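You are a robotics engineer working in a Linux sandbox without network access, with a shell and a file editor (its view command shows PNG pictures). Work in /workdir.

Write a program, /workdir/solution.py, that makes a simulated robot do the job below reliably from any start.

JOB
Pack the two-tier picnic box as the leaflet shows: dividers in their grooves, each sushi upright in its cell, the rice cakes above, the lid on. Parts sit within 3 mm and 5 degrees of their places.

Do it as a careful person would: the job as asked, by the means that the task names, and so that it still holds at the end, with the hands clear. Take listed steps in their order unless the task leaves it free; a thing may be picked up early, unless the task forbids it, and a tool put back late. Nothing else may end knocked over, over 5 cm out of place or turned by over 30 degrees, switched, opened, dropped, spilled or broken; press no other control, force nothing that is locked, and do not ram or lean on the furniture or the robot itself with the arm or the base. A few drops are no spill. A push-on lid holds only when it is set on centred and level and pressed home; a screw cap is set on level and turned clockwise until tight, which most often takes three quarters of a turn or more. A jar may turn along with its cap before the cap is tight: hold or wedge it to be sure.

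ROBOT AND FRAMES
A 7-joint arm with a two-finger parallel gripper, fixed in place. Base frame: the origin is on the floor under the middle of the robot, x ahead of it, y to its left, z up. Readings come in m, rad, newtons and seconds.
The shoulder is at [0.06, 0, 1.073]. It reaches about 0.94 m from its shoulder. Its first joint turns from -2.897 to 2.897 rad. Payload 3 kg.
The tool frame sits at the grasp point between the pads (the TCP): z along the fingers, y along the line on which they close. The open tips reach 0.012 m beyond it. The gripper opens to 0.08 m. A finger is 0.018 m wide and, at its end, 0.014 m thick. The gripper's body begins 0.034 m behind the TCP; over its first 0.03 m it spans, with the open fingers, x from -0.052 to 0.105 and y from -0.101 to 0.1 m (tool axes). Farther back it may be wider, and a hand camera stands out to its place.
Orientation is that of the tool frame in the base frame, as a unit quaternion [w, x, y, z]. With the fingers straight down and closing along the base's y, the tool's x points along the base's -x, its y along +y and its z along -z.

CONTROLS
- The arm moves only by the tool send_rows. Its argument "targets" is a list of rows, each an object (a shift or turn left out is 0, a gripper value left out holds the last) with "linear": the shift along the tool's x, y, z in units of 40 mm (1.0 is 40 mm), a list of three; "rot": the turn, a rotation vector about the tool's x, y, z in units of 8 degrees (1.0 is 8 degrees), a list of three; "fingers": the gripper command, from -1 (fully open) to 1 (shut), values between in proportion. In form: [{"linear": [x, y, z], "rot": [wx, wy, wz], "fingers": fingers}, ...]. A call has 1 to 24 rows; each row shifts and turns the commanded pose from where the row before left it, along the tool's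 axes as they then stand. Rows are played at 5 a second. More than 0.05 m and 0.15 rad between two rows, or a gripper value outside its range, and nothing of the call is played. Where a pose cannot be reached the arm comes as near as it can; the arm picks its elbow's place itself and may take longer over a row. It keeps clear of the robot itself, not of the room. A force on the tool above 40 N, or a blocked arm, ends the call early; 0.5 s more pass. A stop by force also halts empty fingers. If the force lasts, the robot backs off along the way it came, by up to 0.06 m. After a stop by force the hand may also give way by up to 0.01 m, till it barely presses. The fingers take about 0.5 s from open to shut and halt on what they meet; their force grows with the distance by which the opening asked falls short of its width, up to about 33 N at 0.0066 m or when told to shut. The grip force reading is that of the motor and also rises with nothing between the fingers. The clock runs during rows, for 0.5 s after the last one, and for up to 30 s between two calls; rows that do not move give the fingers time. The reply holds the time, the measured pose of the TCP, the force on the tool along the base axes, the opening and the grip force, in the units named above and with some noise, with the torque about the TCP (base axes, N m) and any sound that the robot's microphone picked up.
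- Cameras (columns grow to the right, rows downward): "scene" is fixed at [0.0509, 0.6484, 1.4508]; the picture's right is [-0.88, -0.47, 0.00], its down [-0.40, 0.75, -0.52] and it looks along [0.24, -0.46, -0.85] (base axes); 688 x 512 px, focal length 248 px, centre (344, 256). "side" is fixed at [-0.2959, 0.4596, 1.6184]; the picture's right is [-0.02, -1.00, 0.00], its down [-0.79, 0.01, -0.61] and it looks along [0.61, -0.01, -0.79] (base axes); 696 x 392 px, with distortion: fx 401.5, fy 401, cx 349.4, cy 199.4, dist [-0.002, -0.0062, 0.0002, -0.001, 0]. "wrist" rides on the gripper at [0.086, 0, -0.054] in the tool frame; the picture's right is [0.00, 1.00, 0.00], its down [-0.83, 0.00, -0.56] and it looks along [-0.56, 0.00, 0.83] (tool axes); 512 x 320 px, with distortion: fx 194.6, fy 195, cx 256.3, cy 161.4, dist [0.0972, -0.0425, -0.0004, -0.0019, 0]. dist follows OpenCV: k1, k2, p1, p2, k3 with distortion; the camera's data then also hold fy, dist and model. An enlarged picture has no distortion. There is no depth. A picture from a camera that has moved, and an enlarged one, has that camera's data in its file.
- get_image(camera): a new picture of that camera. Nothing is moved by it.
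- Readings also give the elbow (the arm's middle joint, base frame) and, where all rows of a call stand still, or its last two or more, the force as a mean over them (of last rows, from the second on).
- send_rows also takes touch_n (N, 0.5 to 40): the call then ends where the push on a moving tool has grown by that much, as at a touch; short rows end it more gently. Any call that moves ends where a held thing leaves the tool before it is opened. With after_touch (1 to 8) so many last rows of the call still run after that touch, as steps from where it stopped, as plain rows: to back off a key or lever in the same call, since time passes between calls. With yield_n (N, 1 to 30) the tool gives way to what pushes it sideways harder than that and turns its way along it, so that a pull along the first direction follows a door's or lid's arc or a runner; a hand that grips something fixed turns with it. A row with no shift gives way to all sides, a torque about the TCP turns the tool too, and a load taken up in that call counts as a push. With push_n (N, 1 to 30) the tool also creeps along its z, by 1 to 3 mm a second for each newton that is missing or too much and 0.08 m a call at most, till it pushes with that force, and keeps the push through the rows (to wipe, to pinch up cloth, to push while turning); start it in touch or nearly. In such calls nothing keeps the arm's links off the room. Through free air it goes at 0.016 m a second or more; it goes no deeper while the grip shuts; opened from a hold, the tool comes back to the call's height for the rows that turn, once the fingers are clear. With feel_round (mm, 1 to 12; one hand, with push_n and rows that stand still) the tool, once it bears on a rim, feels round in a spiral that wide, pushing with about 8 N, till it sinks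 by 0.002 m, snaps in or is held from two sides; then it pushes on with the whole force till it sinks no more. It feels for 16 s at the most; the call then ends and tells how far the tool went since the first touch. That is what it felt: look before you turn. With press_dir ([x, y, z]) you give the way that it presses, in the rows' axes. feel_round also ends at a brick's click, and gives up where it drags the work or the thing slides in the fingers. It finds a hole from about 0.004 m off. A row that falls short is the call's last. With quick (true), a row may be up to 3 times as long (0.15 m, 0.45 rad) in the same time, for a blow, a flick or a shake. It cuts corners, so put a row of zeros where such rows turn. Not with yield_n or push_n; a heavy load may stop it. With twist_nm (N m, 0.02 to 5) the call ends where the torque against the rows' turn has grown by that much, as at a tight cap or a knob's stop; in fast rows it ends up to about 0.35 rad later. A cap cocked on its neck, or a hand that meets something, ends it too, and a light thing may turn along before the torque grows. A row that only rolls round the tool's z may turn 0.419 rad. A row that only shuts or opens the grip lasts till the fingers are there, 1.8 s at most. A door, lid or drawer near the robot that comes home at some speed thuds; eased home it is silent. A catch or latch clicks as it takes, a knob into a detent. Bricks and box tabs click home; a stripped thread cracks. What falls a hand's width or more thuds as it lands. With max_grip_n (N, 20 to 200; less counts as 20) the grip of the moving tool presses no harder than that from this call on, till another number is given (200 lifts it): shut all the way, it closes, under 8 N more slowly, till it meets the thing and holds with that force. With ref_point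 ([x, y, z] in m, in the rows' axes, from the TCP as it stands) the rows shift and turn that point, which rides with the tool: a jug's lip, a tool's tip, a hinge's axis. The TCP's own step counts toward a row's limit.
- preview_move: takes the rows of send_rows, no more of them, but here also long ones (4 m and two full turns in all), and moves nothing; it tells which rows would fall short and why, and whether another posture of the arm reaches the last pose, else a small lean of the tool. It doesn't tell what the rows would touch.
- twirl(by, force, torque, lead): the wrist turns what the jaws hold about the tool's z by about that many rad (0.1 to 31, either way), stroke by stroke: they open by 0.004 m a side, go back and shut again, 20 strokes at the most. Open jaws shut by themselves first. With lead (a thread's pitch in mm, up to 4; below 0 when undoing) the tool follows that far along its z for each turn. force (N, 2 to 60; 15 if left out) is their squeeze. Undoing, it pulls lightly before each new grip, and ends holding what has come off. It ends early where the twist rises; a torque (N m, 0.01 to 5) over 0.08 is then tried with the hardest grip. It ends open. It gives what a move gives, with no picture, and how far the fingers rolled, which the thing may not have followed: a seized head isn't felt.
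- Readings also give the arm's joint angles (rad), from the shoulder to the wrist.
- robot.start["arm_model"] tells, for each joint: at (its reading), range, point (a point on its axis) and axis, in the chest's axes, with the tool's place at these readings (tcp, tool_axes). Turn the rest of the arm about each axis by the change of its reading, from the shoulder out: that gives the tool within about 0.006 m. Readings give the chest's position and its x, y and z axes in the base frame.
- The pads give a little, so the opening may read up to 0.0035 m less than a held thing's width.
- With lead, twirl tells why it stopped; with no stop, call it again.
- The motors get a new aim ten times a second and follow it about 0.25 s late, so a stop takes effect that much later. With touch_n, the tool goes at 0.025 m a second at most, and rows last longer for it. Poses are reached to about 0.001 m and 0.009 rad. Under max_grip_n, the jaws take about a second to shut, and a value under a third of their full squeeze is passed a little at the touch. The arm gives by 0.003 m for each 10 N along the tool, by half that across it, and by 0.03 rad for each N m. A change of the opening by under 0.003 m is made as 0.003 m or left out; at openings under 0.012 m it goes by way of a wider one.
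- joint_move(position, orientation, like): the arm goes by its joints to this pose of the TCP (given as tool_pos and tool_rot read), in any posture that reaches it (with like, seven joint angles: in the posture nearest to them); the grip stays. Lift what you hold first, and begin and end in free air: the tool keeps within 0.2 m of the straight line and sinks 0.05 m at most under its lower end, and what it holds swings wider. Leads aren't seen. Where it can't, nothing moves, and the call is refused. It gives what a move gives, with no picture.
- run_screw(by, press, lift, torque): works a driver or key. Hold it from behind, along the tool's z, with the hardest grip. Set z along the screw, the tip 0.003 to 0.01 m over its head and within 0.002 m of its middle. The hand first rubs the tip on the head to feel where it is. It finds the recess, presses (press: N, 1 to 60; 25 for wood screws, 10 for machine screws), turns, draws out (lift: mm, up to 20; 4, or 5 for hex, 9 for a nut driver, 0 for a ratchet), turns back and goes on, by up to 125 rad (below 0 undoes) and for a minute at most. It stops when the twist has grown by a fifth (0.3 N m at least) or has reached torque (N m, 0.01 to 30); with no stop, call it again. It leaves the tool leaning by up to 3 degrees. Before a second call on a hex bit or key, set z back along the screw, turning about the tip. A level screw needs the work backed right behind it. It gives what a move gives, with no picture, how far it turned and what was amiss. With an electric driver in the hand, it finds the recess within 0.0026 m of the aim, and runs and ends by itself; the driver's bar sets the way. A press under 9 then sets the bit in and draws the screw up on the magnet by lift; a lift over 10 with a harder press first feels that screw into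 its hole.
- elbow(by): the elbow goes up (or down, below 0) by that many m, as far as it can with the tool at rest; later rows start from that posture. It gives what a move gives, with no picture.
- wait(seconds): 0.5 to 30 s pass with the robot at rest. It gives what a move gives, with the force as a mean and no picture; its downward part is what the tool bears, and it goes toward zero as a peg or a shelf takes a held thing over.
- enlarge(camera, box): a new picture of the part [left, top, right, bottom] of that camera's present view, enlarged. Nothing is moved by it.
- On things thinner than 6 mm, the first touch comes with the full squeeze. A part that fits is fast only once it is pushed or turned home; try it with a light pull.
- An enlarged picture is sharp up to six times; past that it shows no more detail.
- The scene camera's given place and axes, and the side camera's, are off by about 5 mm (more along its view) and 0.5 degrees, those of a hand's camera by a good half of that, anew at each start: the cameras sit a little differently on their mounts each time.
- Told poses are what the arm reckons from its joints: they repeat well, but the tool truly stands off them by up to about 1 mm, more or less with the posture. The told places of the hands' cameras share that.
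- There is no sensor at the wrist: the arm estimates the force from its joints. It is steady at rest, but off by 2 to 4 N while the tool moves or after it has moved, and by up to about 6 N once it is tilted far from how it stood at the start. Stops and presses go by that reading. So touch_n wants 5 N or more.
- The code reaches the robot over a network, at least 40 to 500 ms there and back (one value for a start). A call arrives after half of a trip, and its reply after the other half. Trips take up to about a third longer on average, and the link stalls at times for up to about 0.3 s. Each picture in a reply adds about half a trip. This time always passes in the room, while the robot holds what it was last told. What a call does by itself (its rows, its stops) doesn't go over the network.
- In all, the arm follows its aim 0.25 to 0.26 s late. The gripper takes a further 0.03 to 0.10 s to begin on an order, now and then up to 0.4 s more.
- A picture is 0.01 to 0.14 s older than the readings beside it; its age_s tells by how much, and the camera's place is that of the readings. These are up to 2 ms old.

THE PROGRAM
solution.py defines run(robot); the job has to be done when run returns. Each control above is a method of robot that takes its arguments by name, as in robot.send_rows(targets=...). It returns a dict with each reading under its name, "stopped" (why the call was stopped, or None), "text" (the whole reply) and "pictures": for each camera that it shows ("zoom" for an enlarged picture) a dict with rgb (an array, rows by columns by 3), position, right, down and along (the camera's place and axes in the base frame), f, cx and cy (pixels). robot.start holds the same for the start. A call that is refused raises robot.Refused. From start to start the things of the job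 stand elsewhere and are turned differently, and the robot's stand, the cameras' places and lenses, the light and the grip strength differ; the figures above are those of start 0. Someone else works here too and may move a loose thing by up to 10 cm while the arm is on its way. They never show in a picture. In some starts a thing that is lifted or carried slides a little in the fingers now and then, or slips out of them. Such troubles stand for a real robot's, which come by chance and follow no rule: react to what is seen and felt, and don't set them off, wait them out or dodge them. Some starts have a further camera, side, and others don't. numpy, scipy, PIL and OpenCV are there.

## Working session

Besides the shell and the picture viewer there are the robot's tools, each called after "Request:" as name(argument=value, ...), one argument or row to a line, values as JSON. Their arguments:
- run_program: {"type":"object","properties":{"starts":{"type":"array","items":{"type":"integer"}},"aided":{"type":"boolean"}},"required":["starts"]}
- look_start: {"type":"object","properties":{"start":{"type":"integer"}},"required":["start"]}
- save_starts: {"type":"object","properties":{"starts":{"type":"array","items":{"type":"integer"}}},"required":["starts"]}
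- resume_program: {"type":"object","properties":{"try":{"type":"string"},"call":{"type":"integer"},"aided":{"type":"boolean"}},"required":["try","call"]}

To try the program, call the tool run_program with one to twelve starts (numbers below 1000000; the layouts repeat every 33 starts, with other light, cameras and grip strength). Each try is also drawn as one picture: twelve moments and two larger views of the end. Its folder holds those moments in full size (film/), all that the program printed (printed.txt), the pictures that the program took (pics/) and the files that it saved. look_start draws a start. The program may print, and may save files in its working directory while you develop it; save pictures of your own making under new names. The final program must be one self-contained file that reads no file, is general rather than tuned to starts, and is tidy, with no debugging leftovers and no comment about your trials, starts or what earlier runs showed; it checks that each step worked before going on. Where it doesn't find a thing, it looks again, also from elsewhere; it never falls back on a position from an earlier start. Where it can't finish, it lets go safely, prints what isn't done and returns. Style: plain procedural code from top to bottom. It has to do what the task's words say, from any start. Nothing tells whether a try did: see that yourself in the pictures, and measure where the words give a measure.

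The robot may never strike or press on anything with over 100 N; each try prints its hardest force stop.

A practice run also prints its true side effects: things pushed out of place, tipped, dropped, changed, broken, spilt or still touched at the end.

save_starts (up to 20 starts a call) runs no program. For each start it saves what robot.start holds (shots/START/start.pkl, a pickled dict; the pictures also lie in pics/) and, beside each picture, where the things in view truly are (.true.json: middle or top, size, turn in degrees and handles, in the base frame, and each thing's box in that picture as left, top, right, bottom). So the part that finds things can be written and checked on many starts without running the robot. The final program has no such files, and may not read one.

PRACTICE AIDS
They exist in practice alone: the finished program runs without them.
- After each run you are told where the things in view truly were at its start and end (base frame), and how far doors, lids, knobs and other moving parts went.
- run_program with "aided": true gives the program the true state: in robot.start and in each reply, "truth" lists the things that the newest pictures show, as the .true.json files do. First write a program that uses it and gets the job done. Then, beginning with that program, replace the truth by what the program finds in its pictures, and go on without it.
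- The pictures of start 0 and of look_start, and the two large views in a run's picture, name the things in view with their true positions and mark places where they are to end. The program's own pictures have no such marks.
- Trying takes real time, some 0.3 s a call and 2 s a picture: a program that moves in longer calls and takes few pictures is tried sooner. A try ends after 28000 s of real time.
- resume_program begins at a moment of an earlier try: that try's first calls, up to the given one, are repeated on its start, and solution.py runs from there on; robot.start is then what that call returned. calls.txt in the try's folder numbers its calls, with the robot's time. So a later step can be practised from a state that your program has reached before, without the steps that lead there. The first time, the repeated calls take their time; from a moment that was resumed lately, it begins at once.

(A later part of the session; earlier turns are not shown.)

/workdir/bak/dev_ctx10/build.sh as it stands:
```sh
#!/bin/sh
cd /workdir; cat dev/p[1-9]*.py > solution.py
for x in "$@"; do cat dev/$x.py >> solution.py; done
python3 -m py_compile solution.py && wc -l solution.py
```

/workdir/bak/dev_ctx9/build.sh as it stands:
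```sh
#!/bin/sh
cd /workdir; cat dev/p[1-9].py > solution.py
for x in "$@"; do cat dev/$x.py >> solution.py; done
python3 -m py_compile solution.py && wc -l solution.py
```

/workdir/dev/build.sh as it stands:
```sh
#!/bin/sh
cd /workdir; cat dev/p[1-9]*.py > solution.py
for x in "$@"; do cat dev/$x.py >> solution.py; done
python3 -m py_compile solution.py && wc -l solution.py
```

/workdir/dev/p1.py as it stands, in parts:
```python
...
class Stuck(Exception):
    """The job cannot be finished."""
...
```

```bash
cd /workdir; cat dev/inj.py; echo ------; cat dev/dbg.py; echo -----; for f in x15 x16 x17 x18 x20; do echo "## $f"; cat dev/$f.py; done; cat dev/lg.sh
```

```text
# ---- fault injection (practice only): let go of the load somewhere on its way
_INJ = SimpleNamespace(rng=None, rate={}, armed=None, left=99, after=None, count=0)
_follow, _pick = follow, pick
def pick(thing, place, grip, pictures):
    _INJ.rng = _INJ.rng or np.random.default_rng(int(abs(now.shoulder[2] + now.table_bearing) * 1e6) + _SEED)
    _INJ.armed = None; _pick(thing, place, grip, pictures)
    group = 'food' if thing.kind in FOOD else 'div' if thing.kind in DIVIDER_LENGTH else thing.kind
    if _INJ.left and _INJ.rng.random() < _INJ.rate.get(group, 0) and not getattr(thing, 'was_dropped', 0):
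        _INJ.armed = _INJ.rng.uniform(*_SPAN)
def follow(tools, opening=None, **options):
    if now.held is None or _INJ.armed is None or len(tools) < 5 or options: return _follow(tools, opening, **options)
    k = max(1, int(_INJ.armed * len(tools))); _INJ.armed = None; _INJ.left -= 1; _INJ.count += 1; was = now.opening; now.held.was_dropped = 1
    rows, last = [], now.tool
    for t in tools[:k + 3][:24]:
        c = inverse(last) @ t; s, w = c[:3, 3], turn_vector(c[:3, :3]); f = min(1, 0.049 / max(length(s), 1e-9), 0.148 / max(length(w), 1e-9))
        rows.append({'linear': (f * s / 0.04).tolist(), 'rot': (f * w / (8 * DEG)).tolist()}); last = t
    rows[min(k, len(rows) - 1)]['fingers'] = finger_command(was + 12 * MM)
    keep(now.robot.send_rows(targets=rows)); set_opening(was if now.held.kind in FOOD else 0)
    _log('EXP INJECT', now.held.kind, k, len(tools), _ps(carried()))
    return 'injected'
_SEED, _SPAN = 0, (0.1, 1.0)
------


# ======== debug hooks (not part of the final program)
import time as _time, pickle as _pickle, traceback as _tb
np.set_printoptions(precision=1, suppress=True, linewidth=200)
_LOG = open('log.txt', 'w'); _S = SimpleNamespace(t=0, call=0, pic=0, truth=[], depth=0, recs=[], raw=None)
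def _log(*a):
    print(f'[{_S.t:6.1f} c{_S.call} p{_S.pic}]' + ' ' * _S.depth, *a, file=_LOG, flush=True)
def _ps(T): return f"{np.round(T[:3,3]*1000,1)} y{np.degrees(bearing(T[:3,0])):.1f} t{np.degrees(angle_between(T[:3,2],UP)):.1f}"
_NAMES = dict(lower='lower', upper='upper', lid='lid', long='long', short='short', plain='plain', tuna='tuna', salmon='salmon', egg='egg', cucumber='cucumber', plum='plum', pink='pink', green='green')
def _err(kind, place):
    c = apply(place, extent(kind).mean(0)); T = [t for t in _S.truth if _NAMES[kind] in t['name']]
    if not T: return ''
    t = min(T, key=lambda t: length(c - t['centre']))
    if length(c - t['centre']) > 0.15: return ''
    return f"ERR{(c - t['centre']) * 1e3} tilt{t['tilt']}" + ('' if kind in FOOD else f" dyaw{wrap(bearing(place[:3,0]) / DEG - t['yaw'], 180):.1f}")
class _Proxy:
    def __init__(s, r): s._r = r
    def __getattr__(s, n):
        f = getattr(s._r, n)
        if n in ('start', 'Refused'): return f
        def g(**k):
            r = f(**k); _S.call += 1; _S.t = r.get('time_s', _S.t)
            if n in ('get_image', 'enlarge'):
                _S.pic += 1
                if 'truth' in r: _S.truth = r['truth']
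            if n in ('elbow', 'joint_move'): _log('POSTURE', n, now.joints, np.array(r['joint angles']))
            if 'out of reach' in r.get('text', ''): n != 'elbow' and _log('SHORT', r['text'].split('out of reach')[1][:130].replace('\n', ' '))
            if r.get('stopped'): _log('STOP', n, len(k.get('targets', [])), {a: b for a, b in k.items() if a != 'targets'}, r['stopped'][:110], 'F', np.array(r['ft_force']))
            for line_ in r.get('text', '').split('\n'):
                if 'sound' in line_.lower() or 'heard' in line_.lower(): _log('SOUND', line_[:120])
            return r
        return g
def _wrap(name, after=None, before=None):
    f = globals()[name]
    def g(*a, **k):
        if before: _log(name, before(*a, **k))
        _S.depth += 1; t0 = _time.process_time()
        try: r = f(*a, **k)
        except Trouble as e:
            _log(name, 'TROUBLE', e); raise
        finally: _S.depth -= 1
        if after: _log(name, '->', after(r, *a, **k), f'({_time.process_time() - t0:.1f}s)')
        return r
    globals()[name] = g
_develop = develop
def develop(raw, gains, on_hand):
    p = _develop(raw, gains, on_hand); p.n = _S.pic; return p
def _rec(tag, pics, **k):
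    _S.recs.append(dict(tag=tag, t=_S.t, pics=[dict(tool=p.tool, opening=p.opening, view=np.packbits(p.open_view), n=p.n) for p in pics], correction=now.correction, gains=now.gains, table=getattr(now, 'table', 0), truth=_S.truth, **k))
_fit = fit
def fit(pictures, model_, start, spread, reaches, pads=()):
    import sys
    r = _fit(pictures, model_, start, spread, reaches, pads); who = sys._getframe(1).f_code.co_name
    if who in _WATCH:
        L = sys._getframe(1).f_locals; th = L.get('thing') or (now.held if who == 'match_end' and spread[1] == 0 else None) or L.get('tier') or L.get('far')
        d = inverse(start) @ r[0]
        _log('fit', who, th.kind, f'share {r[1]:.2f} d{d[:3,3]*1e3} r{turn_vector(d[:3,:3])/DEG}', _err(th.kind, r[0]))
        _rec(who, pictures, kind=th.kind, start=start, place=r[0], share=r[1])
    return r
_WATCH = {'match_end', 'check_grip', 'pick', 'track', 'examine', 'calibrate', 'survey', 'inspect', 'refit', 'unmoved'}
def _ff(r, kind, pictures, middle, boxed):
    _rec('food', pictures, kind=kind, start=pose(middle, np.eye(3)), place=r[0], share=r[1], boxed=boxed, things=_things()); return f'{kind} {r[1]:.2f} {_ps(r[0])} {_err(kind, r[0])}'
_wrap('fit_food', _ff)
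_wrap('survey', lambda r: f'table {now.table*1e3:.1f} leaflet {len(now.leaflet)} corr {now.correction[:3,3]*1e3} {turn_vector(now.correction[:3,:3])/DEG}\n' + '\n'.join(f'      {t.kind} {_ps(t.place)} d{length((centre(t)-now.shoulder)[:2]):.3f}' for t in now.things))
_wrap('find_dividers', lambda r: [t.kind for t in loose(*DIVIDER_LENGTH)])
_wrap('pack', None, lambda s: f'==================== {s}')
def _gs(g):
    z = g[:3, 2]; return f'lean {np.degrees(angle_between(z, -UP)):.0f} at {g[:3,3]*1e3}'
_wrap('plan', lambda r, *a: f'{r[0]:.1f} ' + (_gs(r[2].tool) + f' worldlean {np.degrees(angle_between((r[1] @ r[2].tool)[:3,2], -UP)):.0f}' if r[2] else ''))
_wrap('pick', lambda r, *a: f'opening {now.opening*1e3:.1f} squeeze {now.squeeze:.1f}')
_wrap('restage', None, lambda *a: '')
_wrap('square_up', None, lambda *a: ''); _wrap('put_away', None, lambda *a: '')
_wrap('notches', lambda r, *a: round(r, 2))
_wrap('search', lambda r, *a: r)
def _lg():
    _S.j3 = 0
    h = [t for t in things(*TIERS) if t is not now.held]; h = min(h, key=lambda t: length((carried() - t.place)[:3, 3] - 0.02 * UP))
    return f'{now.held.kind} rel {h.kind} {_ps(inverse(h.place) @ carried())} F{now.force} open {now.opening*1e3:.1f} sq {now.squeeze:.1f}'
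_wrap('let_go', None, _lg)
_wrap('inspect', lambda r, th, tg: f'{_ps(inverse(target_place(tg)) @ th.place)} share {_S.recs[-1]["share"]:.2f}'); _wrap('drag', None, lambda th, t, s, d: f'{s*1e3} {d*1e3:.1f}'); _wrap('unmoved', lambda r, *a: r); _wrap('close_softly', lambda r, *a: f'{now.opening*1e3:.1f} {now.squeeze:.1f}')
def _things(): return [(t.kind, t.place.copy(), t.astray) for t in now.things]
def _lo(r, th, pictures, point, reach):
    _rec('locate', pictures, kind=th.kind, start=pose(point, np.eye(3)), reach=reach, place=r[0], share=r[1], things=_things()); return f'{th.kind} {r[1]:.2f} {_ps(r[0])} {_err(th.kind, r[0])}'
def _fr(r, th, pictures):
    _rec('free', pictures, kind=th.kind, start=th.place, place=r[0], share=r[1], things=_things()); return f'{th.kind} {r[1]:.2f} {_ps(r[0])} {_err(th.kind, r[0])}'
def _where(th):
    t = things('lower')[0]; c = apply(inverse(t.place), centre(th)) * 1e3
    return f'{th.kind} t{tilt(th.place) / DEG:.0f} ' + (f'tier{np.round(c).astype(int)}' if np.all(np.abs(c[:2]) < 100) else f'{"box" if over_box(centre(th)) and th.kind not in BOX else "table"} z{c[2]:.0f}')
_wrap('locate', _lo); _wrap('fit_freely', _fr); _wrap('seek', lambda r, th: _where(th)); _wrap('landed', lambda r, th: r)
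_wrap('easiest_grip', lambda r, *a: f'{r[1].cost:.1f} hold {r[1].hold*1e3:.1f} {_gs(r[1].tool)} world {_gs(r[0] @ r[1].tool)}' if r[1] else None)
for _n in ('roll_over', 'tip_over_handle', 'push_upright', 'lay_flat', 'nudge', 'give_up'): _wrap(_n, None, lambda *a: '')
_wrap('overlap', None); _wrap('advance'); _wrap('drop_held', None, lambda: now.held.kind)
_wrap('travel'); _wrap('set_down'); _wrap('examine')
_run = run
def run(robot):
    t0 = _time.time()
    try: _run(_Proxy(robot))
    except Exception: _log(_tb.format_exc()); print(_tb.format_exc()[-120:])
    _log('END real', round(_time.time() - t0), 'cpu', round(_time.process_time()))
    _pickle.dump(dict(recs=_S.recs, now={k: v for k, v in vars(now).items() if k in ('shoulder', 'table', 'mount', 'leaflet', 'rails')}), open('recs.pkl', 'wb'))
-----
## x15
_INJ.rate = {'food': 0.45, 'div': 0.0, 'lid': 1.0, 'upper': 0.7}
_pick2 = pick
def pick(thing, *a):
    global _SPAN
    _SPAN = (0.05, 0.5) if thing.kind in FOOD and thing.kind not in ('pink', 'green') else (0.2, 1.0)
    return _pick2(thing, *a)
## x16

def _exp(robot):
    begin(robot); rng = np.random.default_rng(0); out = []
    def go(a, **k):
        t = _S.t; keep(robot.send_rows(targets=[{'fingers': finger_command(a * MM)}], **k)); out.append((a, now.opening * 1e3, now.squeeze, _S.t - t))
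    for a in np.arange(29, 35.1, 0.25): go(48); go(a)
    for a in np.arange(29, 35.1, 0.25): go(80); go(a)
    for a in np.arange(29, 35.1, 0.25): go(a + 5); go(a)
    for a in np.arange(40, 44.1, 0.25): go(58); go(a)
    for d in (0.5, 1, 1.4, 1.6, 2, 2.5, 3, 3.5): go(48); go(36); go(36 - d)
    _pickle.dump(out, open('free.pkl', 'wb'))
_run = _exp
## x17

def _exp(robot):
    now.packed, now.outline, now.held = {}, None, None
    begin(robot); survey(); out = []; n = 0
    def go(a):
        t = _S.t; s = set_opening(a); return (round(a * 1e3, 2), round(now.opening * 1e3, 1), round(now.squeeze, 1), round(_S.t - t, 1), 'L' if s else '')
    for d in (1.6, 1.65, 1.7, 1.75, 1.8, 1.85, 1.9): go(0.048); a = go(0.036); _log('FREE', d, a[1], go((36 - d) * MM)[1])
    for thing in sorted(loose(*FOOD), key=lambda t: length(centre(t) - now.shoulder))[:7]:
        try:
            pictures = examine(thing)
            if tilt(thing.place) > 10 * DEG: continue
            place, grip = easiest_grip(thing, GRIPS[thing.kind], thing.place @ likenesses(thing.kind))
            if grip is None or grip.cost > 0.5: continue
            travel(backed(place @ grip.tool, 0.04), grip.wide); reach_in(thing, place @ grip.tool)
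            first, step = ((1.1, 2.1), (1.1, 2.1), (0.6, 2.0))[n % 3]; n += 1
            for k in range(5):
                a = go(grip.hold + first * MM); b = go(now.opening - step * MM); w = []
                for _ in range(3): keep(robot.wait(seconds=0.5)); w.append((round(now.opening * 1e3, 1), round(now.squeeze, 1)))
                c = go(grip.release); go(grip.wide)
                _log('CLOSE', thing.kind, first, a, b, w, c)
            rise(0.05)
        except Trouble as e: _log('T', e)
_run = _exp
## x18

# ---- experiment: topple domes in their cells, and roll them upright
_VARS = {'flat': [(-8, -6), (-8, 4), (0, 4), (4, 4), (8, 4), (12, 4), (16, 4), (20, 4)],
         'arc': [(-7, -6), (-7, 4), (0, 4), (5, 4.5), (9, 5), (13, 6), (17, 7.5), (21, 9)],
         'light': [(-7, -6), (-7, 2), (0, 2), (5, 2.5), (9, 3), (13, 4), (17, 5.5), (21, 7)],
         'edge': [(12, -6), (12, 3), (14, 5), (16, 7), (18, 9), (20, 11), (22, 13)]}
def _tt(th):
    T = [t for t in _S.truth if th.kind in t['name']]
    return min(T, key=lambda t: length(centre(th) - t['centre'])) if T else None
def _exp(robot):
    global STROKE
    now.packed, now.outline, now.held = {}, None, None
    begin(robot); rng = np.random.default_rng(int(now.table_bearing * 1e6) % 1000)
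    while len(open_steps()) > 16: 
        try: advance()
        except Trouble: pass
    for step in [s for s in STEPS if s[0] in DOME_COLOURS]:
      try:
        target = step_target(step); th = choose(step[0]); pics = examine(th)
        grips = [g for g in GRIPS[th.kind] if 20 * DEG < angle_between(g.tool[:3, 2], -UP) < 45 * DEG and g.tool[0, 2] < 0]
        place, grip = easiest_grip(th, grips, th.place[None] @ likenesses(th.kind)[:1]) 
        if grip is None: place, grip = easiest_grip(th, grips, th.place @ likenesses(th.kind))
        if grip is None: continue
        pick(th, place, grip, pics); goal = target_place(target)[:3, 3] + 66 * MM * UP
        tools = np.array([pose(goal - hand(h, l) @ [0, 0, 8 * MM], hand(h, l)) for h in np.arange(0, 360, 15) * DEG for l in np.array([-50, -40, 35]) * DEG])
        cost = np.array([-tilt(t @ inverse(now.grip)) * 8 for t in tools]) + rng.random(len(tools)) * 2
        i = best_tool(tools, cost, 0.045, around(obstacles(), goal), 4 * MM, 2 * MM)[1]
        travel(tools[i]); _log('EXP drop tilt', tilt(carried()) / DEG); set_opening(0.045); now.held = None
        th.place = target_place(target); th.astray = True; rise(0.05); name = None
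        for n in range(6):
            if not measure(th): seek(th)
            t = _tt(th); tier = things('lower')[0]
            _log('EXP', name, th.kind, 'true', t and t['tilt'], _where(th), 'axis', round(bearing(tier.place[:3, :3].T @ th.place[:3, 2]) / DEG), 'cell', step[2:4])
            if tilt(th.place) < 20 * DEG or n == 5 or not over_box(centre(th)): break
            name = rng.choice(list(_VARS)); STROKE = _VARS[name]; roll_over(th)
        th.host, th.astray = target.host, False
      except Trouble as e:
        _log('EXP trouble', e)
        if now.held: set_opening(0.06); now.held.host = target.host; now.held = None
_run = _exp
## x20

_take = take; _BOTH = {}
def take(points=None):
    r = now.robot.wait(seconds=0.5); keep(r); b = now.tool
    p = _take(points); c = now.tool
    _BOTH[_S.pic] = dict(reply=b, cam=c, joints=now.joints, raw=(r['tool_pos'], r['tool_rot'], r['joint angles']))
    return p
def pack(step):
    for tier in things(*TIERS):
        pictures = views_of(tier, 0.2, 4, 20 * DEG)
        _rec('extra', pictures, kind=tier.kind, place=tier.place)
    r = now.robot.get_image(camera='wrist')
    print(sorted(r), r['pictures']['wrist']['position'], r['pictures']['wrist']['right'], r.get('tool_pos'), r.get('tool_rot'))
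    _pickle.dump(dict(both=_BOTH, model=now.robot.start['arm_model']), open('both.pkl', 'wb'))
    raise Stuck('test')
#!/bin/sh
# lg.sh RUN PATTERN BEFORE AFTER [NTH]
sed 's/the force on the tool changed by as much as was asked; the commanded pose now lies on the r//; s/the commanded pose is now the measured one//; s/stopped in row/row/; s/advance TROUBLE/!!/' /workdir/runs/$1/log.txt | grep -v -E "TROUBLE|POSTURE|left the tool|unmoved ->|notches ->" > /tmp/lg.txt
n=$(grep -n -E "$2" /tmp/lg.txt | sed -n ${5:-1}p | cut -d: -f1)
[ -z "$n" ] && { echo none; exit; }
a=$((n-$3)); [ $a -lt 1 ] && a=1
sed -n "$a,$((n+$4))p" /tmp/lg.txt | sed 's/^\[ *\([0-9]*\)\.[0-9] c[0-9]* /[\1 /; s/ ([0-9.]*s)$//; s/   */ /g; s/ r\[[^]]*\]//; s/=====*/=/' | cut -c1-130
```

```bash
cd /workdir; cat > dev/x21.py <<'EOF'

_INJ.rate = {'div': 0.6}; _INJ.left = 2; _SPAN = (0.05, 0.6)
_pack = pack
def pack(step):
    if step[0] == 'tuna': raise Stuck('test')
    return _pack(step)
EOF
dev/build.sh dbg inj x21; cat dev/p1.py
```

```text
2541 solution.py
"""Packs the two-tier picnic box in the order of its leaflet, guided by the wrist camera."""
from dataclasses import dataclass
from itertools import combinations, islice, product
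from types import SimpleNamespace

import cv2
import numpy as np
from scipy.ndimage import binary_closing, gaussian_filter, gaussian_filter1d, label, map_coordinates, minimum_filter1d
from scipy.signal import find_peaks
from scipy.spatial.transform import Rotation

MM = 0.001
DEG = np.pi / 180
UP = np.array([0.0, 0.0, 1.0])

# The arm and the hand.
DOWN = np.diag([-1.0, 1.0, -1.0])
WRIST_BACK, WRIST_ASIDE, WRIST_RADIUS = 0.207, 0.088, 0.068
WRIST_NEAR, WRIST_FAR = 0.225, 0.711
TWIST_MIN, TWIST_MAX = -102 * DEG, 192 * DEG
FULL_OPENING = 0.08

# What is known of the robot and the table at present.
now = SimpleNamespace()


class Trouble(Exception):
    """A step has not worked."""


class Stuck(Exception):
    """The job cannot be finished."""


# ---------------------------------------------------------------- geometry

def turn(vector):
    return Rotation.from_rotvec(vector).as_matrix()


def turn_vector(matrix):
    return Rotation.from_matrix(matrix).as_rotvec()


def spin(angle):
    c, s = np.cos(angle), np.sin(angle)
    return np.array([[c, -s, 0.0], [s, c, 0.0], [0.0, 0.0, 1.0]])


def unit(vector):
    return vector / np.maximum(np.linalg.norm(vector, axis=-1, keepdims=True), 1e-12)


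def length(vector):
    return float(np.linalg.norm(vector))


def bearing(vector):
    return float(np.arctan2(vector[1], vector[0]))


def wrap(angle, period=2 * np.pi):
    return (angle + period / 2) % period - period / 2


def angle_between(a, b):
    return float(np.arctan2(length(np.cross(a, b)), np.dot(a, b)))


def shortest_turn(a, b):
    """The turn vector that takes the direction a to the direction b."""
    return unit(np.cross(a, b) + [1e-12, 0, 0]) * angle_between(a, b)


def pose(position, rotation):
    matrix = np.eye(4)
    matrix[:3, :3], matrix[:3, 3] = rotation, position
    return matrix


def apply(matrix, points):
    return np.asarray(points, float) @ matrix[:3, :3].T + matrix[:3, 3]


def inverse(matrix):
    return pose(-matrix[:3, :3].T @ matrix[:3, 3], matrix[:3, :3].T)


def raised(matrix, height):
    return pose(matrix[:3, 3] + height * UP, matrix[:3, :3])


def nudged(matrix, change):
    """A pose shifted and turned along its own axes by six numbers."""
    return matrix @ pose(change[:3], turn(change[3:6]))


def hand(heading, lean=0.0):
    """Fingers down, the camera looking toward heading; a lean points the fingers that way too."""
    return spin(heading) @ DOWN @ turn([0.0, -lean, 0.0])


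# ---------------------------------------------------------------- moving the arm

def keep(reply):
    """Note the readings of a reply and return why its call was stopped, if it was."""
    w, x, y, z = reply['tool_rot']
    now.tool = pose(reply['tool_pos'], Rotation.from_quat([x, y, z, w]).as_matrix())
    now.opening, now.squeeze = reply['opening'], reply['gripper_force']
    now.force, now.joints = np.array(reply['ft_force']), np.array(reply['joint angles'])
    return reply['stopped']


def hand_boxes(opening):
    """The hand as boxes (low and high corner), mirrored in the tool's y; the first four are a finger."""
    gap = opening / 2 / MM
    return np.array([
        [[-9, gap, -6], [9, gap + 14, 12]],
        [[-10.5, gap, -13], [10.5, gap + 17.5, -6]],
        [[-10.5, gap, -18], [10.5, gap + 21, -13]],
        [[-10.5, gap, -34], [10.5, gap + 24.5, -18]],
        [[-32, -102, -105], [32, 102, -34]],
        [[-53, -18, -100], [0, 18, -48]],
        [[0, -17, -80], [106, 17, -35]],
        [[-50, -50, -270], [50, 50, -100]]]) * MM


def wrist_state(tools):
    """For tool poses: the wrist's distance from the shoulder, the hand's twist, and the wrist's place."""
    x, z = tools[..., :3, 0], tools[..., :3, 2]
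    out = tools[..., :3, 3] - WRIST_BACK * z - now.shoulder
    aside = unit(out - z * np.sum(out * z, -1, keepdims=True))
    twist = np.arctan2(np.sum(np.cross(aside, x) * z, -1), -np.sum(aside * x, -1))
    middle = (TWIST_MIN + TWIST_MAX) / 2
    wrist = out - WRIST_ASIDE * aside
    return np.linalg.norm(wrist, axis=-1), middle + wrap(twist - middle), now.shoulder + wrist


def within_reach(tool):
    """The pose, moved toward or away from the robot as far as the arm needs."""
    tool = tool.copy()
    for _ in range(4):
        distance = wrist_state(tool)[0]
        excess = distance - np.clip(distance, WRIST_NEAR, WRIST_FAR)
        tool[:2, 3] -= 1.05 * excess * unit((tool[:3, 3] - now.shoulder)[:2])
    return tool


def line(start, end, step=0.045):
    """Poses from start to end, a row apart; the hand turns the way that its last joint allows."""
    tilts, headings = [], []
    for tool in (start, end):
        tilts.append(shortest_turn(-UP, tool[:3, 2]))
        heading = bearing(-turn(-tilts[-1]) @ tool[:3, 0])
        nearly = bearing(tool[:3, 3] - now.shoulder) + wrist_state(tool)[1]
        headings.append(nearly + wrap(heading - nearly))
    swing = abs(headings[1] - headings[0]) + length(tilts[1] - tilts[0])
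    count = max(1, int(np.ceil(max(length(end[:3, 3] - start[:3, 3]) / step, swing / 0.14))))
    shares = np.arange(1, count + 1) / count
    if count > 1:
        shares = np.r_[0.4 / count, 0.4 / count + shares * (1 - 0.8 / count), 1.0]
    return [pose(start[:3, 3] + s * (end[:3, 3] - start[:3, 3]),
                 turn(tilts[0] + s * (tilts[1] - tilts[0]))
                 @ hand(headings[0] + s * (headings[1] - headings[0]))) for s in shares]


def finger_command(opening):
    return float(np.clip(1 - 2 * opening / FULL_OPENING, -1, 1))


def follow(tools, opening=None, **options):
    """Send the tool through these poses. Returns why it stopped early, or None."""
    rows, last = [], now.tool
    for tool in tools:
        change = inverse(last) @ tool
        shift, swing = change[:3, 3], turn_vector(change[:3, :3])
        parts = max(1, int(np.ceil(max(length(shift) / 0.049, length(swing) / 0.148))))
        for done in range(parts):
            along = turn(-swing * done / parts) @ shift / parts
            rows.append({'linear': (along / 0.04).tolist(), 'rot': (swing / parts / (8 * DEG)).tolist()})
        last = tool
    if opening is not None:
        rows[0]['fingers'] = finger_command(opening)
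    for first in range(0, len(rows), 24):
        stopped = keep(now.robot.send_rows(targets=rows[first:first + 24], **options))
        if stopped:
            return stopped
    return None


def miss(tool):
    """How far the tool is from a pose, in m and in rad."""
    change = inverse(now.tool) @ tool
    return length(change[:3, 3]), length(turn_vector(change[:3, :3]))


def settle(tool, near=0.5 * MM, square=0.5 * DEG, tries=3):
    """Correct what the joints' friction leaves of a move."""
    for _ in range(tries):
        distance, angle = miss(tool)
        if distance < near and angle < square:
            break
        stopped = follow(line(now.tool, tool, 0.02))
        if stopped:
            return stopped
    return None


def set_opening(opening):
    return keep(now.robot.send_rows(targets=[{'fingers': finger_command(opening)}]))
```

Request:
run_program(
  starts=[19,0,14,2],
  aided=true,
)

```text
start 19: the program ran to its end; ended at 445 s after 270 calls; force stops 0; side effects: none; picture: runs/048_start19/film.png
truly, at the start (base frame, m): lower tier middle [0.619, 0.521, 0.767], turned 136.0 degrees; upper tier middle [0.801, 0.329, 0.765], turned 47.0 degrees; picnic box lid middle [0.439, 0.719, 0.754], turned -126.0 degrees; long notched divider middle [0.533, 0.392, 0.756], turned -45.0 degrees; long notched divider middle [0.513, 0.372, 0.756], turned -45.0 degrees; short notched divider middle [0.494, 0.352, 0.756], turned -45.0 degrees; short notched divider middle [0.474, 0.332, 0.756], turned -45.0 degrees; plain divider middle [0.454, 0.313, 0.756], turned -45.0 degrees; salmon sushi middle [0.387, 0.385, 0.758], turned 40.0 degrees; salmon sushi middle [0.199, 0.532, 0.754], turned -134.0 degrees; tuna sushi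 middle [0.319, 0.401, 0.754], turned -34.0 degrees; tuna sushi middle [0.372, 0.55, 0.764], turned 145.0 degrees; egg sushi middle [0.147, 0.576, 0.754], turned 107.0 degrees; egg sushi middle [0.301, 0.497, 0.764], turned -109.0 degrees; cucumber roll middle [0.392, 0.461, 0.763], turned -47.0 degrees; cucumber roll middle [0.138, 0.657, 0.753], turned 177.0 degrees
truly, at the end (base frame, m): lower tier middle [0.598, 0.499, 0.767], turned 135.0 degrees; upper tier middle [0.801, 0.329, 0.765], turned 47.0 degrees; picnic box lid middle [0.439, 0.719, 0.754], turned -126.0 degrees; long notched divider middle [0.58, 0.481, 0.762], turned -45.0 degrees; long notched divider middle [0.616, 0.518, 0.762], turned -45.0 degrees; short notched divider middle [0.62, 0.478, 0.762], turned -135.0 degrees; short notched divider middle [0.577, 0.521, 0.762], turned -135.0 degrees; plain divider middle [0.454, 0.313, 0.756], turned -45.0 degrees; salmon sushi middle [0.387, 0.385, 0.758], turned 40.0 degrees; salmon sushi middle [0.199, 0.532, 0.754], turned -134.0 degrees; tuna sushi middle [0.319, 0.401, 0.754], turned -34.0 degrees; tuna sushi middle [0.372, 0.55, 0.764], turned 145.0 degrees; egg sushi middle [0.147, 0.576, 0.754], turned 107.0 degrees; egg sushi middle [0.301, 0.497, 0.764], turned -109.0 degrees; cucumber roll middle [0.392, 0.461, 0.763], turned -47.0 degrees; cucumber roll middle [0.138, 0.657, 0.753], turned 177.0 degrees
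Trying again: the long piece is not in the fingers.
Trying again: the short piece is not in the fingers.
Stopped: test. Not done: tuna, tuna, salmon, salmon, plum, cucumber, cucumber, egg, egg, upper, plain, pink, pink, green, green, lid.

start 0: the program ran to its end; ended at 1612 s after 1038 calls; force stops 0; side effects: none; picture: runs/048_start0/film.png
truly, at the start (base frame, m): lower tier middle [0.548, 0.477, 0.767], turned -45.0 degrees; upper tier middle [0.839, 0.325, 0.765], turned -132.0 degrees; picnic box lid middle [0.431, 0.695, 0.754], turned -51.0 degrees; long notched divider middle [0.462, 0.392, 0.756], turned -45.0 degrees; long notched divider middle [0.443, 0.372, 0.756], turned -45.0 degrees; short notched divider middle [0.423, 0.352, 0.756], turned -45.0 degrees; short notched divider middle [0.403, 0.332, 0.756], turned -45.0 degrees; plain divider middle [0.383, 0.313, 0.756], turned -45.0 degrees; salmon sushi middle [0.247, 0.744, 0.754], turned 139.0 degrees; salmon sushi middle [0.061, 0.641, 0.754], turned 1.0 degrees; tuna sushi middle [0.163, 0.491, 0.754], turned -77.0 degrees; tuna sushi middle [0.217, 0.459, 0.754], turned -59.0 degrees; egg sushi middle [0.224, 0.537, 0.764], turned -61.0 degrees; egg sushi middle [0.284, 0.557, 0.764], turned 5.0 degrees; cucumber roll middle [0.238, 0.817, 0.753], turned -75.0 degrees; cucumber roll middle [0.121, 0.552, 0.753], turned -130.0 degrees
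truly, at the end (base frame, m): lower tier middle [0.52, 0.449, 0.778], turned -45.0 degrees; upper tier middle [0.839, 0.325, 0.765], turned -132.0 degrees; picnic box lid middle [0.431, 0.695, 0.754], turned -51.0 degrees; long notched divider middle [0.462, 0.39, 0.756], turned -45.0 degrees; long notched divider middle [0.537, 0.467, 0.769], turned -45.0 degrees; short notched divider middle [0.423, 0.352, 0.756], turned -45.0 degrees; short notched divider middle [0.403, 0.332, 0.756], turned -45.0 degrees; plain divider middle [0.383, 0.313, 0.756], turned -45.0 degrees; salmon sushi middle [0.247, 0.744, 0.754], turned 139.0 degrees; salmon sushi middle [0.061, 0.641, 0.754], turned 1.0 degrees; tuna sushi middle [0.163, 0.491, 0.754], turned -77.0 degrees; tuna sushi middle [0.217, 0.459, 0.754], turned -59.0 degrees; egg sushi middle [0.224, 0.537, 0.764], turned -61.0 degrees; egg sushi middle [0.284, 0.557, 0.764], turned 5.0 degrees; cucumber roll middle [0.238, 0.817, 0.753], turned -75.0 degrees; cucumber roll middle [0.121, 0.552, 0.753], turned -130.0 degrees
Trying again: the long piece is not in the fingers.
Trying again: the fingers meet something beside the long piece.
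Trying again: the long piece does not go into its place.
Trying again: the long piece does not go into its place.
Trying again: the long piece does not go into its place.
Trying again: the long piece does not go into its place.
Trying again: the long piece does not go into its place.
Trying again: the long piece does not go into its place.
Trying again: the long piece does not go into its place.
Trying again: the long piece does not go into its place.
Trying again: the long piece does not go into its place.
Trying again: the long piece does not go into its place.
Trying again: the long piece does not go into its place.
Trying again: the long piece does not go into its place.
Trying again: the long piece does not go into its place.
Trying again: the long piece does not go into its place.
Trying again: the long piece does not go into its place.
Trying again: the long piece does not go into its place.
Trying again: the long piece does not go into its place.
Trying again: the long piece does not go into its place.
Stopped: no headway is made. Not done: long, short, short, tuna, tuna, salmon, salmon, plum, cucumber, cucumber, egg, egg, upper, plain, pink, pink, green, green, lid.

start 14: the program ran to its end; ended at 707 s after 343 calls; force stops 0; side effects: none; picture: runs/048_start14/film.png
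truly, at the start (base frame, m): lower tier middle [0.664, 0.482, 0.767], turned -62.0 degrees; upper tier middle [0.883, 0.285, 0.765], turned 130.0 degrees; picnic box lid middle [0.423, 0.748, 0.754], turned -49.0 degrees; long notched divider middle [0.533, 0.392, 0.756], turned -45.0 degrees; long notched divider middle [0.513, 0.372, 0.756], turned -45.0 degrees; short notched divider middle [0.494, 0.352, 0.756], turned -45.0 degrees; short notched divider middle [0.474, 0.332, 0.756], turned -45.0 degrees; plain divider middle [0.454, 0.312, 0.756], turned -45.0 degrees; salmon sushi middle [0.147, 0.63, 0.754], turned -137.0 degrees; salmon sushi middle [0.302, 0.603, 0.764], turned -63.0 degrees; tuna sushi middle [0.332, 0.39, 0.754], turned -40.0 degrees; tuna sushi middle [0.238, 0.464, 0.754], turned -104.0 degrees; egg sushi middle [0.436, 0.481, 0.764], turned -70.0 degrees; egg sushi middle [0.541, 0.624, 0.754], turned -19.0 degrees; cucumber roll middle [0.17, 0.698, 0.753], turned 1.0 degrees; cucumber roll middle [0.449, 0.566, 0.753], turned 133.0 degrees
truly, at the end (base frame, m): lower tier middle [0.64, 0.462, 0.767], turned -62.0 degrees; upper tier middle [0.883, 0.285, 0.765], turned 130.0 degrees; picnic box lid middle [0.423, 0.748, 0.754], turned -49.0 degrees; long notched divider middle [0.533, 0.392, 0.756], turned -45.0 degrees; long notched divider middle [0.567, 0.408, 0.753], turned -62.0 degrees; short notched divider middle [0.494, 0.352, 0.756], turned -45.0 degrees; short notched divider middle [0.474, 0.332, 0.756], turned -45.0 degrees; plain divider middle [0.454, 0.312, 0.756], turned -45.0 degrees; salmon sushi middle [0.147, 0.63, 0.754], turned -137.0 degrees; salmon sushi middle [0.302, 0.603, 0.764], turned -63.0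 degrees; tuna sushi middle [0.332, 0.39, 0.754], turned -40.0 degrees; tuna sushi middle [0.238, 0.464, 0.754], turned -104.0 degrees; egg sushi middle [0.436, 0.481, 0.764], turned -70.0 degrees; egg sushi middle [0.541, 0.624, 0.754], turned -19.0 degrees; cucumber roll middle [0.17, 0.698, 0.753], turned 1.0 degrees; cucumber roll middle [0.449, 0.566, 0.753], turned 133.0 degrees
Trying again: the long piece is not in the fingers.
Stopped: the long piece is not to be found. Not done: long, long, short, short, tuna, tuna, salmon, salmon, plum, cucumber, cucumber, egg, egg, upper, plain, pink, pink, green, green, lid.

start 2: the program ran to its end; ended at 2293 s after 1360 calls; force stops 1, the hardest at 40 N; side effects: none; picture: runs/048_start2/film.png
truly, at the start (base frame, m): lower tier middle [0.664, 0.496, 0.767], turned -46.0 degrees; upper tier middle [0.866, 0.295, 0.765], turned 41.0 degrees; picnic box lid middle [0.469, 0.657, 0.754], turned -33.0 degrees; long notched divider middle [0.569, 0.356, 0.756], turned -45.0 degrees; long notched divider middle [0.549, 0.337, 0.756], turned -45.0 degrees; short notched divider middle [0.529, 0.317, 0.756], turned -45.0 degrees; short notched divider middle [0.509, 0.297, 0.756], turned -45.0 degrees; plain divider middle [0.489, 0.277, 0.756], turned -45.0 degrees; salmon sushi middle [0.221, 0.541, 0.758], turned 75.0 degrees; salmon sushi middle [0.432, 0.474, 0.764], turned -161.0 degrees; tuna sushi middle [0.175, 0.617, 0.754], turned 145.0 degrees; tuna sushi middle [0.635, 0.351, 0.756], turned 79.0 degrees; egg sushi middle [0.321, 0.398, 0.754], turned -116.0 degrees; egg sushi middle [0.399, 0.413, 0.764], turned 165.0 degrees; cucumber roll middle [0.234, 0.76, 0.753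], turned -53.0 degrees; cucumber roll middle [0.345, 0.515, 0.763], turned -36.0 degrees
truly, at the end (base frame, m): lower tier middle [0.642, 0.479, 0.767], turned -32.0 degrees; upper tier middle [0.866, 0.295, 0.765], turned 41.0 degrees; picnic box lid middle [0.643, 0.479, 0.803], turned -32.0 degrees; long notched divider middle [0.628, 0.457, 0.762], turned -32.0 degrees; long notched divider middle [0.656, 0.501, 0.762], turned -32.0 degrees; short notched divider middle [0.636, 0.469, 0.81], turned -32.0 degrees; short notched divider middle [0.617, 0.495, 0.762], turned 58.0 degrees; plain divider middle [0.489, 0.277, 0.756], turned -45.0 degrees; salmon sushi middle [0.221, 0.541, 0.758], turned 75.0 degrees; salmon sushi middle [0.432, 0.474, 0.764], turned -161.0 degrees; tuna sushi middle [0.175, 0.617, 0.754], turned 145.0 degrees; tuna sushi middle [0.634, 0.347, 0.756], turned 80.0 degrees; egg sushi middle [0.321, 0.398, 0.754], turned -116.0 degrees; egg sushi middle [0.399, 0.413, 0.764], turned 165.0 degrees; cucumber roll middle [0.234, 0.76, 0.753], turned -53.0 degrees; cucumber roll middle [0.345, 0.515, 0.763], turned -36.0 degrees
Trying again: the short piece is not in the fingers.
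Trying again: the short piece does not go into its place.
Trying again: the short piece does not go into its place.
Trying again: the short piece does not go into its place.
Trying again: the short piece does not go into its place.
Trying again: the short piece does not go into its place.
Trying again: the short piece does not go into its place.
Trying again: the short piece does not go into its place.
Trying again: the short piece does not go into its place.
Trying again: the short piece does not go into its place.
Trying again: the short piece is not in the fingers.
Stopped: no headway is made. Not done: short, tuna, tuna, salmon, salmon, plum, cucumber, cucumber, egg, egg, upper, plain, pink, pink, green, green, lid.
```

```bash
cd /workdir; echo "== 0"; dev/lg.sh 048_start0 INJECT 2 60; echo "== 14"; dev/lg.sh 048_start14 INJECT 2 24
```

```text
== 0
[125 p28] fit check_grip long share 1.00 d[-0. 0.1 0. ] ERR[-0.4 0.4 -1.3] tilt0 dyaw-0.0
[125 p28] pick -> opening 3.4 squeeze 32.9
[128 p28] EXP INJECT long 6 11 [522.9 451.4 811.9] y135.0 t0.3
[128 p28] drop_held long
[128 p28] !! the long piece is not in the fingers
[145 p31] locate -> long -0.00 [406.7 333.6 750.5] y-25.9 t38.1 ERR[-77.4 -73.3 5.8] tilt0 dyaw19.1
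[161 p34] locate -> long 0.24 [481.1 419. 742.3] y134.9 t30.5 ERR[-0.8 9.3 -1.6] tilt0 dyaw-0.1
[180 p37] locate -> long 0.13 [490.3 415.2 777.8] y-42.4 t151.0 ERR[-0.5 -1.9 13.4] tilt0 dyaw2.6
[180 p37] fit_freely -> long 0.64 [485.3 412.2 746.3] y135.1 t2.2 ERR[-0.9 -2.2 4.1] tilt0 dyaw0.1
[180 p37] seek -> long t2 tier[ 2 -90 17]
[180 p37] landed -> False
[180 p37] easiest_grip -> None
[180 p37] nudge 
[180 p37] drag [-21.7 -12.5 0. ] 0.0
[211 p40] locate -> long 0.12 [476.4 414.2 757.6] y130.0 t30.1 ERR[-6.6 5.2 13.8] tilt0 dyaw-5.0
[211 p40] fit_freely -> long 0.64 [484.6 415.3 742.6] y134.2 t1.6 ERR[-1.7 1.3 0.4] tilt0 dyaw-0.8
[211 p40] seek -> long t2 tier[ -1 -89 13]
[211 p40] landed -> False
[211 p40] easiest_grip -> 1.1 hold 0.0 lean 12 at [ 0. -2.5 27.3] world lean 11 at [485.6 417. 769.9]
[221 p40] STOP send_rows 7 {'touch_n': 9.887003976397608} row 7: o F [-0.5 -1.3 0.1]
[223 p40] !! the fingers meet something beside the long piece
[239 p43] locate -> long 0.03 [370. 345.1 757.6] y-16.1 t36.2 ERR[-112.1 -63.1 13.1] tilt0 dyaw28.9
[254 p46] locate -> long 0.14 [481.6 415.7 748.2] y-45.1 t6.7 ERR[-3.5 2.8 5.9] tilt0 dyaw-0.1
[270 p49] locate -> long 0.12 [479.6 413. 754.3] y132.5 t27.0 ERR[-3.2 3.3 10.8] tilt0 dyaw-2.5
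[270 p49] fit_freely -> long 0.62 [484.5 415.6 742.7] y133.9 t2.2 ERR[-1.9 1.7 0.5] tilt0 dyaw-1.1
[270 p49] seek -> long t2 tier[ -2 -88 13]
[270 p49] landed -> False
[270 p49] easiest_grip -> 1.1 hold 0.0 lean 12 at [ 0. -2.5 27.3] world lean 11 at [485.3 417.5 770. ]
[289 p50] fit check_grip long share 0.16 d[0. 0.5 0. ] ERR[0.2 3.1 1. ] tilt12 dyaw-1.2
[289 p50] put_away 
[292 p51] fit check_grip long share 0.18 d[-0. 0.5 0. ] ERR[0. 3.5 1. ] tilt1 dyaw-1.2
[297 p51] STOP send_rows 16 {'touch_n': 10} row 16: F [-0.3 0.3 -0.1]
[299 p52] fit check_grip long share 0.18 d[-0. 0.5 0. ] ERR[0.4 2.9 1.5] tilt1 dyaw-1.2
[302 p53] fit check_grip long share 0.17 d[-0. 0.5 0. ] ERR[-0.3 2.8 1.2] tilt1 dyaw-1.2
[310 p53] STOP send_rows 15 {'touch_n': 10} row 6: o F [-1.5 -0.3 -1.2]
[312 p54] fit check_grip long share 0.17 d[-0. 0.5 0. ] ERR[-0.4 3.3 1. ] tilt1 dyaw-1.2
[314 p55] fit check_grip long share 0.17 d[-0. 0.5 0. ] ERR[0.6 3.4 1.5] tilt1 dyaw-1.0
[323 p55] STOP send_rows 15 {'touch_n': 10} row 5: o F [-1.4 -1.1 2.1]
[325 p56] fit check_grip long share 0.16 d[-0. 0.5 0. ] ERR[0.3 2.8 0.5] tilt1 dyaw-1.2
[327 p57] fit check_grip long share 0.15 d[-0. 0.4 0. ] ERR[0.6 3.2 1.5] tilt1 dyaw-1.2
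[335 p57] STOP send_rows 15 {'touch_n': 10} row 5: o F [-1.8 -0.9 3.1]
[337 p58] fit check_grip long share 0.16 d[-0. 0.5 0. ] ERR[0. 2.8 1.3] tilt1 dyaw-1.3
[339 p59] fit check_grip long share 0.16 d[-0. 0.4 0. ] ERR[0.2 3.5 0.9] tilt0 dyaw-1.3
[345 p59] STOP send_rows 16 {'touch_n': 10} row 16: F [-0.8 0. 0.8]
[347 p60] fit check_grip long share 0.16 d[-0. 0.5 0. ] ERR[-0.5 3.4 1.5] tilt1 dyaw-1.2
[349 p61] fit check_grip long share 0.15 d[-0. 0.4 0. ] ERR[0.2 3. 0.8] tilt1 dyaw-1.2
[358 p61] STOP send_rows 13 {'touch_n': 10} row 5: o F [-1.4 0.1 1.1]
[360 p62] fit check_grip long share 0.17 d[-0. 0.5 0. ] ERR[-0.2 2.9 1.3] tilt1 dyaw-1.2
[360 p62] !! the long piece does not go into its place
[360 p62] put_away 
[362 p63] fit check_grip long share 0.16 d[-0. 0.5 0. ] ERR[-0.5 3.5 0.7] tilt1 dyaw-1.2
[371 p63] STOP send_rows 15 {'touch_n': 10} row 6: o F [-1.1 -0.3 0.1]
[373 p64] fit check_grip long share 0.16 d[-0. 0.5 0. ] ERR[-0.2 3.7 0.9] tilt1 dyaw-1.1
[374 p65] fit check_grip long share 0.16 d[-0. 0.4 0. ] ERR[-0.5 3.4 0.4] tilt0 dyaw-1.2
[383 p65] STOP send_rows 15 {'touch_n': 10} row 5: o F [-1. 0.9 -0.1]
[385 p66] fit check_grip long share 0.14 d[-0. 0.5 0. ] ERR[-0.5 3.6 1.1] tilt1 dyaw-1.4
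[387 p67] fit check_grip long share 0.16 d[-0. 0.4 0. ] ERR[0.4 3.1 0.1] tilt1 dyaw-1.3
[396 p67] STOP send_rows 15 {'touch_n': 10} row 5: o F [-1.8 -1.1 1.4]
[398 p68] fit check_grip long share 0.15 d[-0. 0.5 0. ] ERR[0.2 3.3 0.9] tilt1 dyaw-1.3
[400 p69] fit check_grip long share 0.16 d[-0. 0.5 0. ] ERR[0.5 3.2 1. ] tilt1 dyaw-1.4
[409 p69] STOP send_rows 13 {'touch_n': 10} row 6: o F [-0.6 0.2 -0.2]
[411 p70] fit check_grip long share 0.16 d[-0. 0.5 0. ] ERR[0.2 3.5 1.5] tilt1 dyaw-1.3
[413 p71] fit check_grip long share 0.16 d[-0. 0.5 0. ] ERR[-0.1 3.4 0.5] tilt1 dyaw-1.3
== 14
[124 p29] fit check_grip long share 1.00 d[-0. -0.1 0. ] ERR[-0.5 0.7 -0.7] tilt1 dyaw0.2
[124 p29] pick -> opening 3.0 squeeze 38.4
[128 p29] EXP INJECT long 7 14 [615.9 442. 812.5] y123.7 t0.1
[128 p29] drop_held long
[128 p29] !! the long piece is not in the fingers
[143 p32] locate -> long 0.08 [556.3 417.7 765.5] y115.7 t33.7 ERR[-4.3 11. 22.3] tilt28 dyaw-2.3
[162 p35] locate -> long 0.22 [551.9 411.5 757.4] y116.1 t24.0 ERR[-11.2 6.3 15.2] tilt28 dyaw-1.9
[162 p35] fit_freely -> long 0.43 [560.2 415.9 776.8] y116.8 t160.7 ERR[-9.9 5.5 12.7] tilt28 dyaw-1.2
[162 p35] locate -> long 0.01 [482.1 432.4 750.5] y-42.1 t32.2 ERR[-46.2 44.5 4.4] tilt0 dyaw2.9
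[185 p38] locate -> long 0.29 [559.6 407.8 746.2] y-61.8 t23.7 ERR[-3.2 2.1 4. ] tilt28 dyaw0.2
[203 p41] locate -> long 0.22 [554. 404.3 759. ] y-66.5 t22.7 ERR[-9.9 -0.3 16.8] tilt28 dyaw-4.5
[203 p41] fit_freely -> long 0.47 [572.1 386.7 781.9] y118.7 t162.7 ERR[ 2. -22.9 17.6] tilt28 dyaw0.7
[203 p41] locate -> long 0.03 [508. 419. 745.] y135.8 t6.3 ERR[-23.8 27.5 0.7] tilt0 dyaw0.8
[219 p44] locate -> long 0.08 [557.1 431.1 783.1] y-63.5 t145.7 ERR[-16.4 21.8 20.3] tilt28 dyaw-1.5
[232 p47] locate -> long 0.22 [551.1 412.1 755.8] y-63.7 t24.8 ERR[-11.9 7. 13.5] tilt28 dyaw-1.7
[232 p47] fit_freely -> long 0.47 [553.2 411.8 754. ] y-63.3 t19.6 ERR[-10.6 6.1 12.1] tilt28 dyaw-1.3
[232 p47] locate -> long 0.01 [548.9 387.3 773.1] y140.9 t161.7 ERR[13.9 -7.9 5.9] tilt0 dyaw5.9
[247 p50] locate -> long 0.13 [571.8 408.5 762.3] y-61.7 t150.6 ERR[-0.2 -2.3 -0.9] tilt28 dyaw0.3
[262 p53] locate -> long 0.24 [559.3 415.6 777.5] y116.7 t158.4 ERR[-11.3 5.1 13.5] tilt28 dyaw-1.3
[262 p53] fit_freely -> long 0.47 [559.9 414.4 777. ] y-63.2 t160.8 ERR[-10.2 4.2 12.9] tilt28 dyaw-1.2
[262 p53] locate -> long 0.05 [394.3 272.6 781.6] y178.7 t165.4 
[270 p56] locate -> long -0.00 [417.3 233.9 766.4] y131.3 t171.8 
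[270 p56] fit_freely -> long 0.48 [399.3 276.9 739. ] y135.2 t157.9 
[270 p56] locate -> long 0.05 [386.6 506.6 773.2] y157.2 t167.4 
[287 p59] locate -> long -0.03 [433. 512.4 762.2] y-108.9 t176.2 
[287 p59] fit_freely -> long 0.21 [384.9 537.3 782. ] y-38.9 t77.0 
[304 p62] locate -> long 0.27 [560.2 407.3 740.9] y118.2 t39.9 ERR[-0.2 2.9 -3.1] tilt28 dyaw0.2
```

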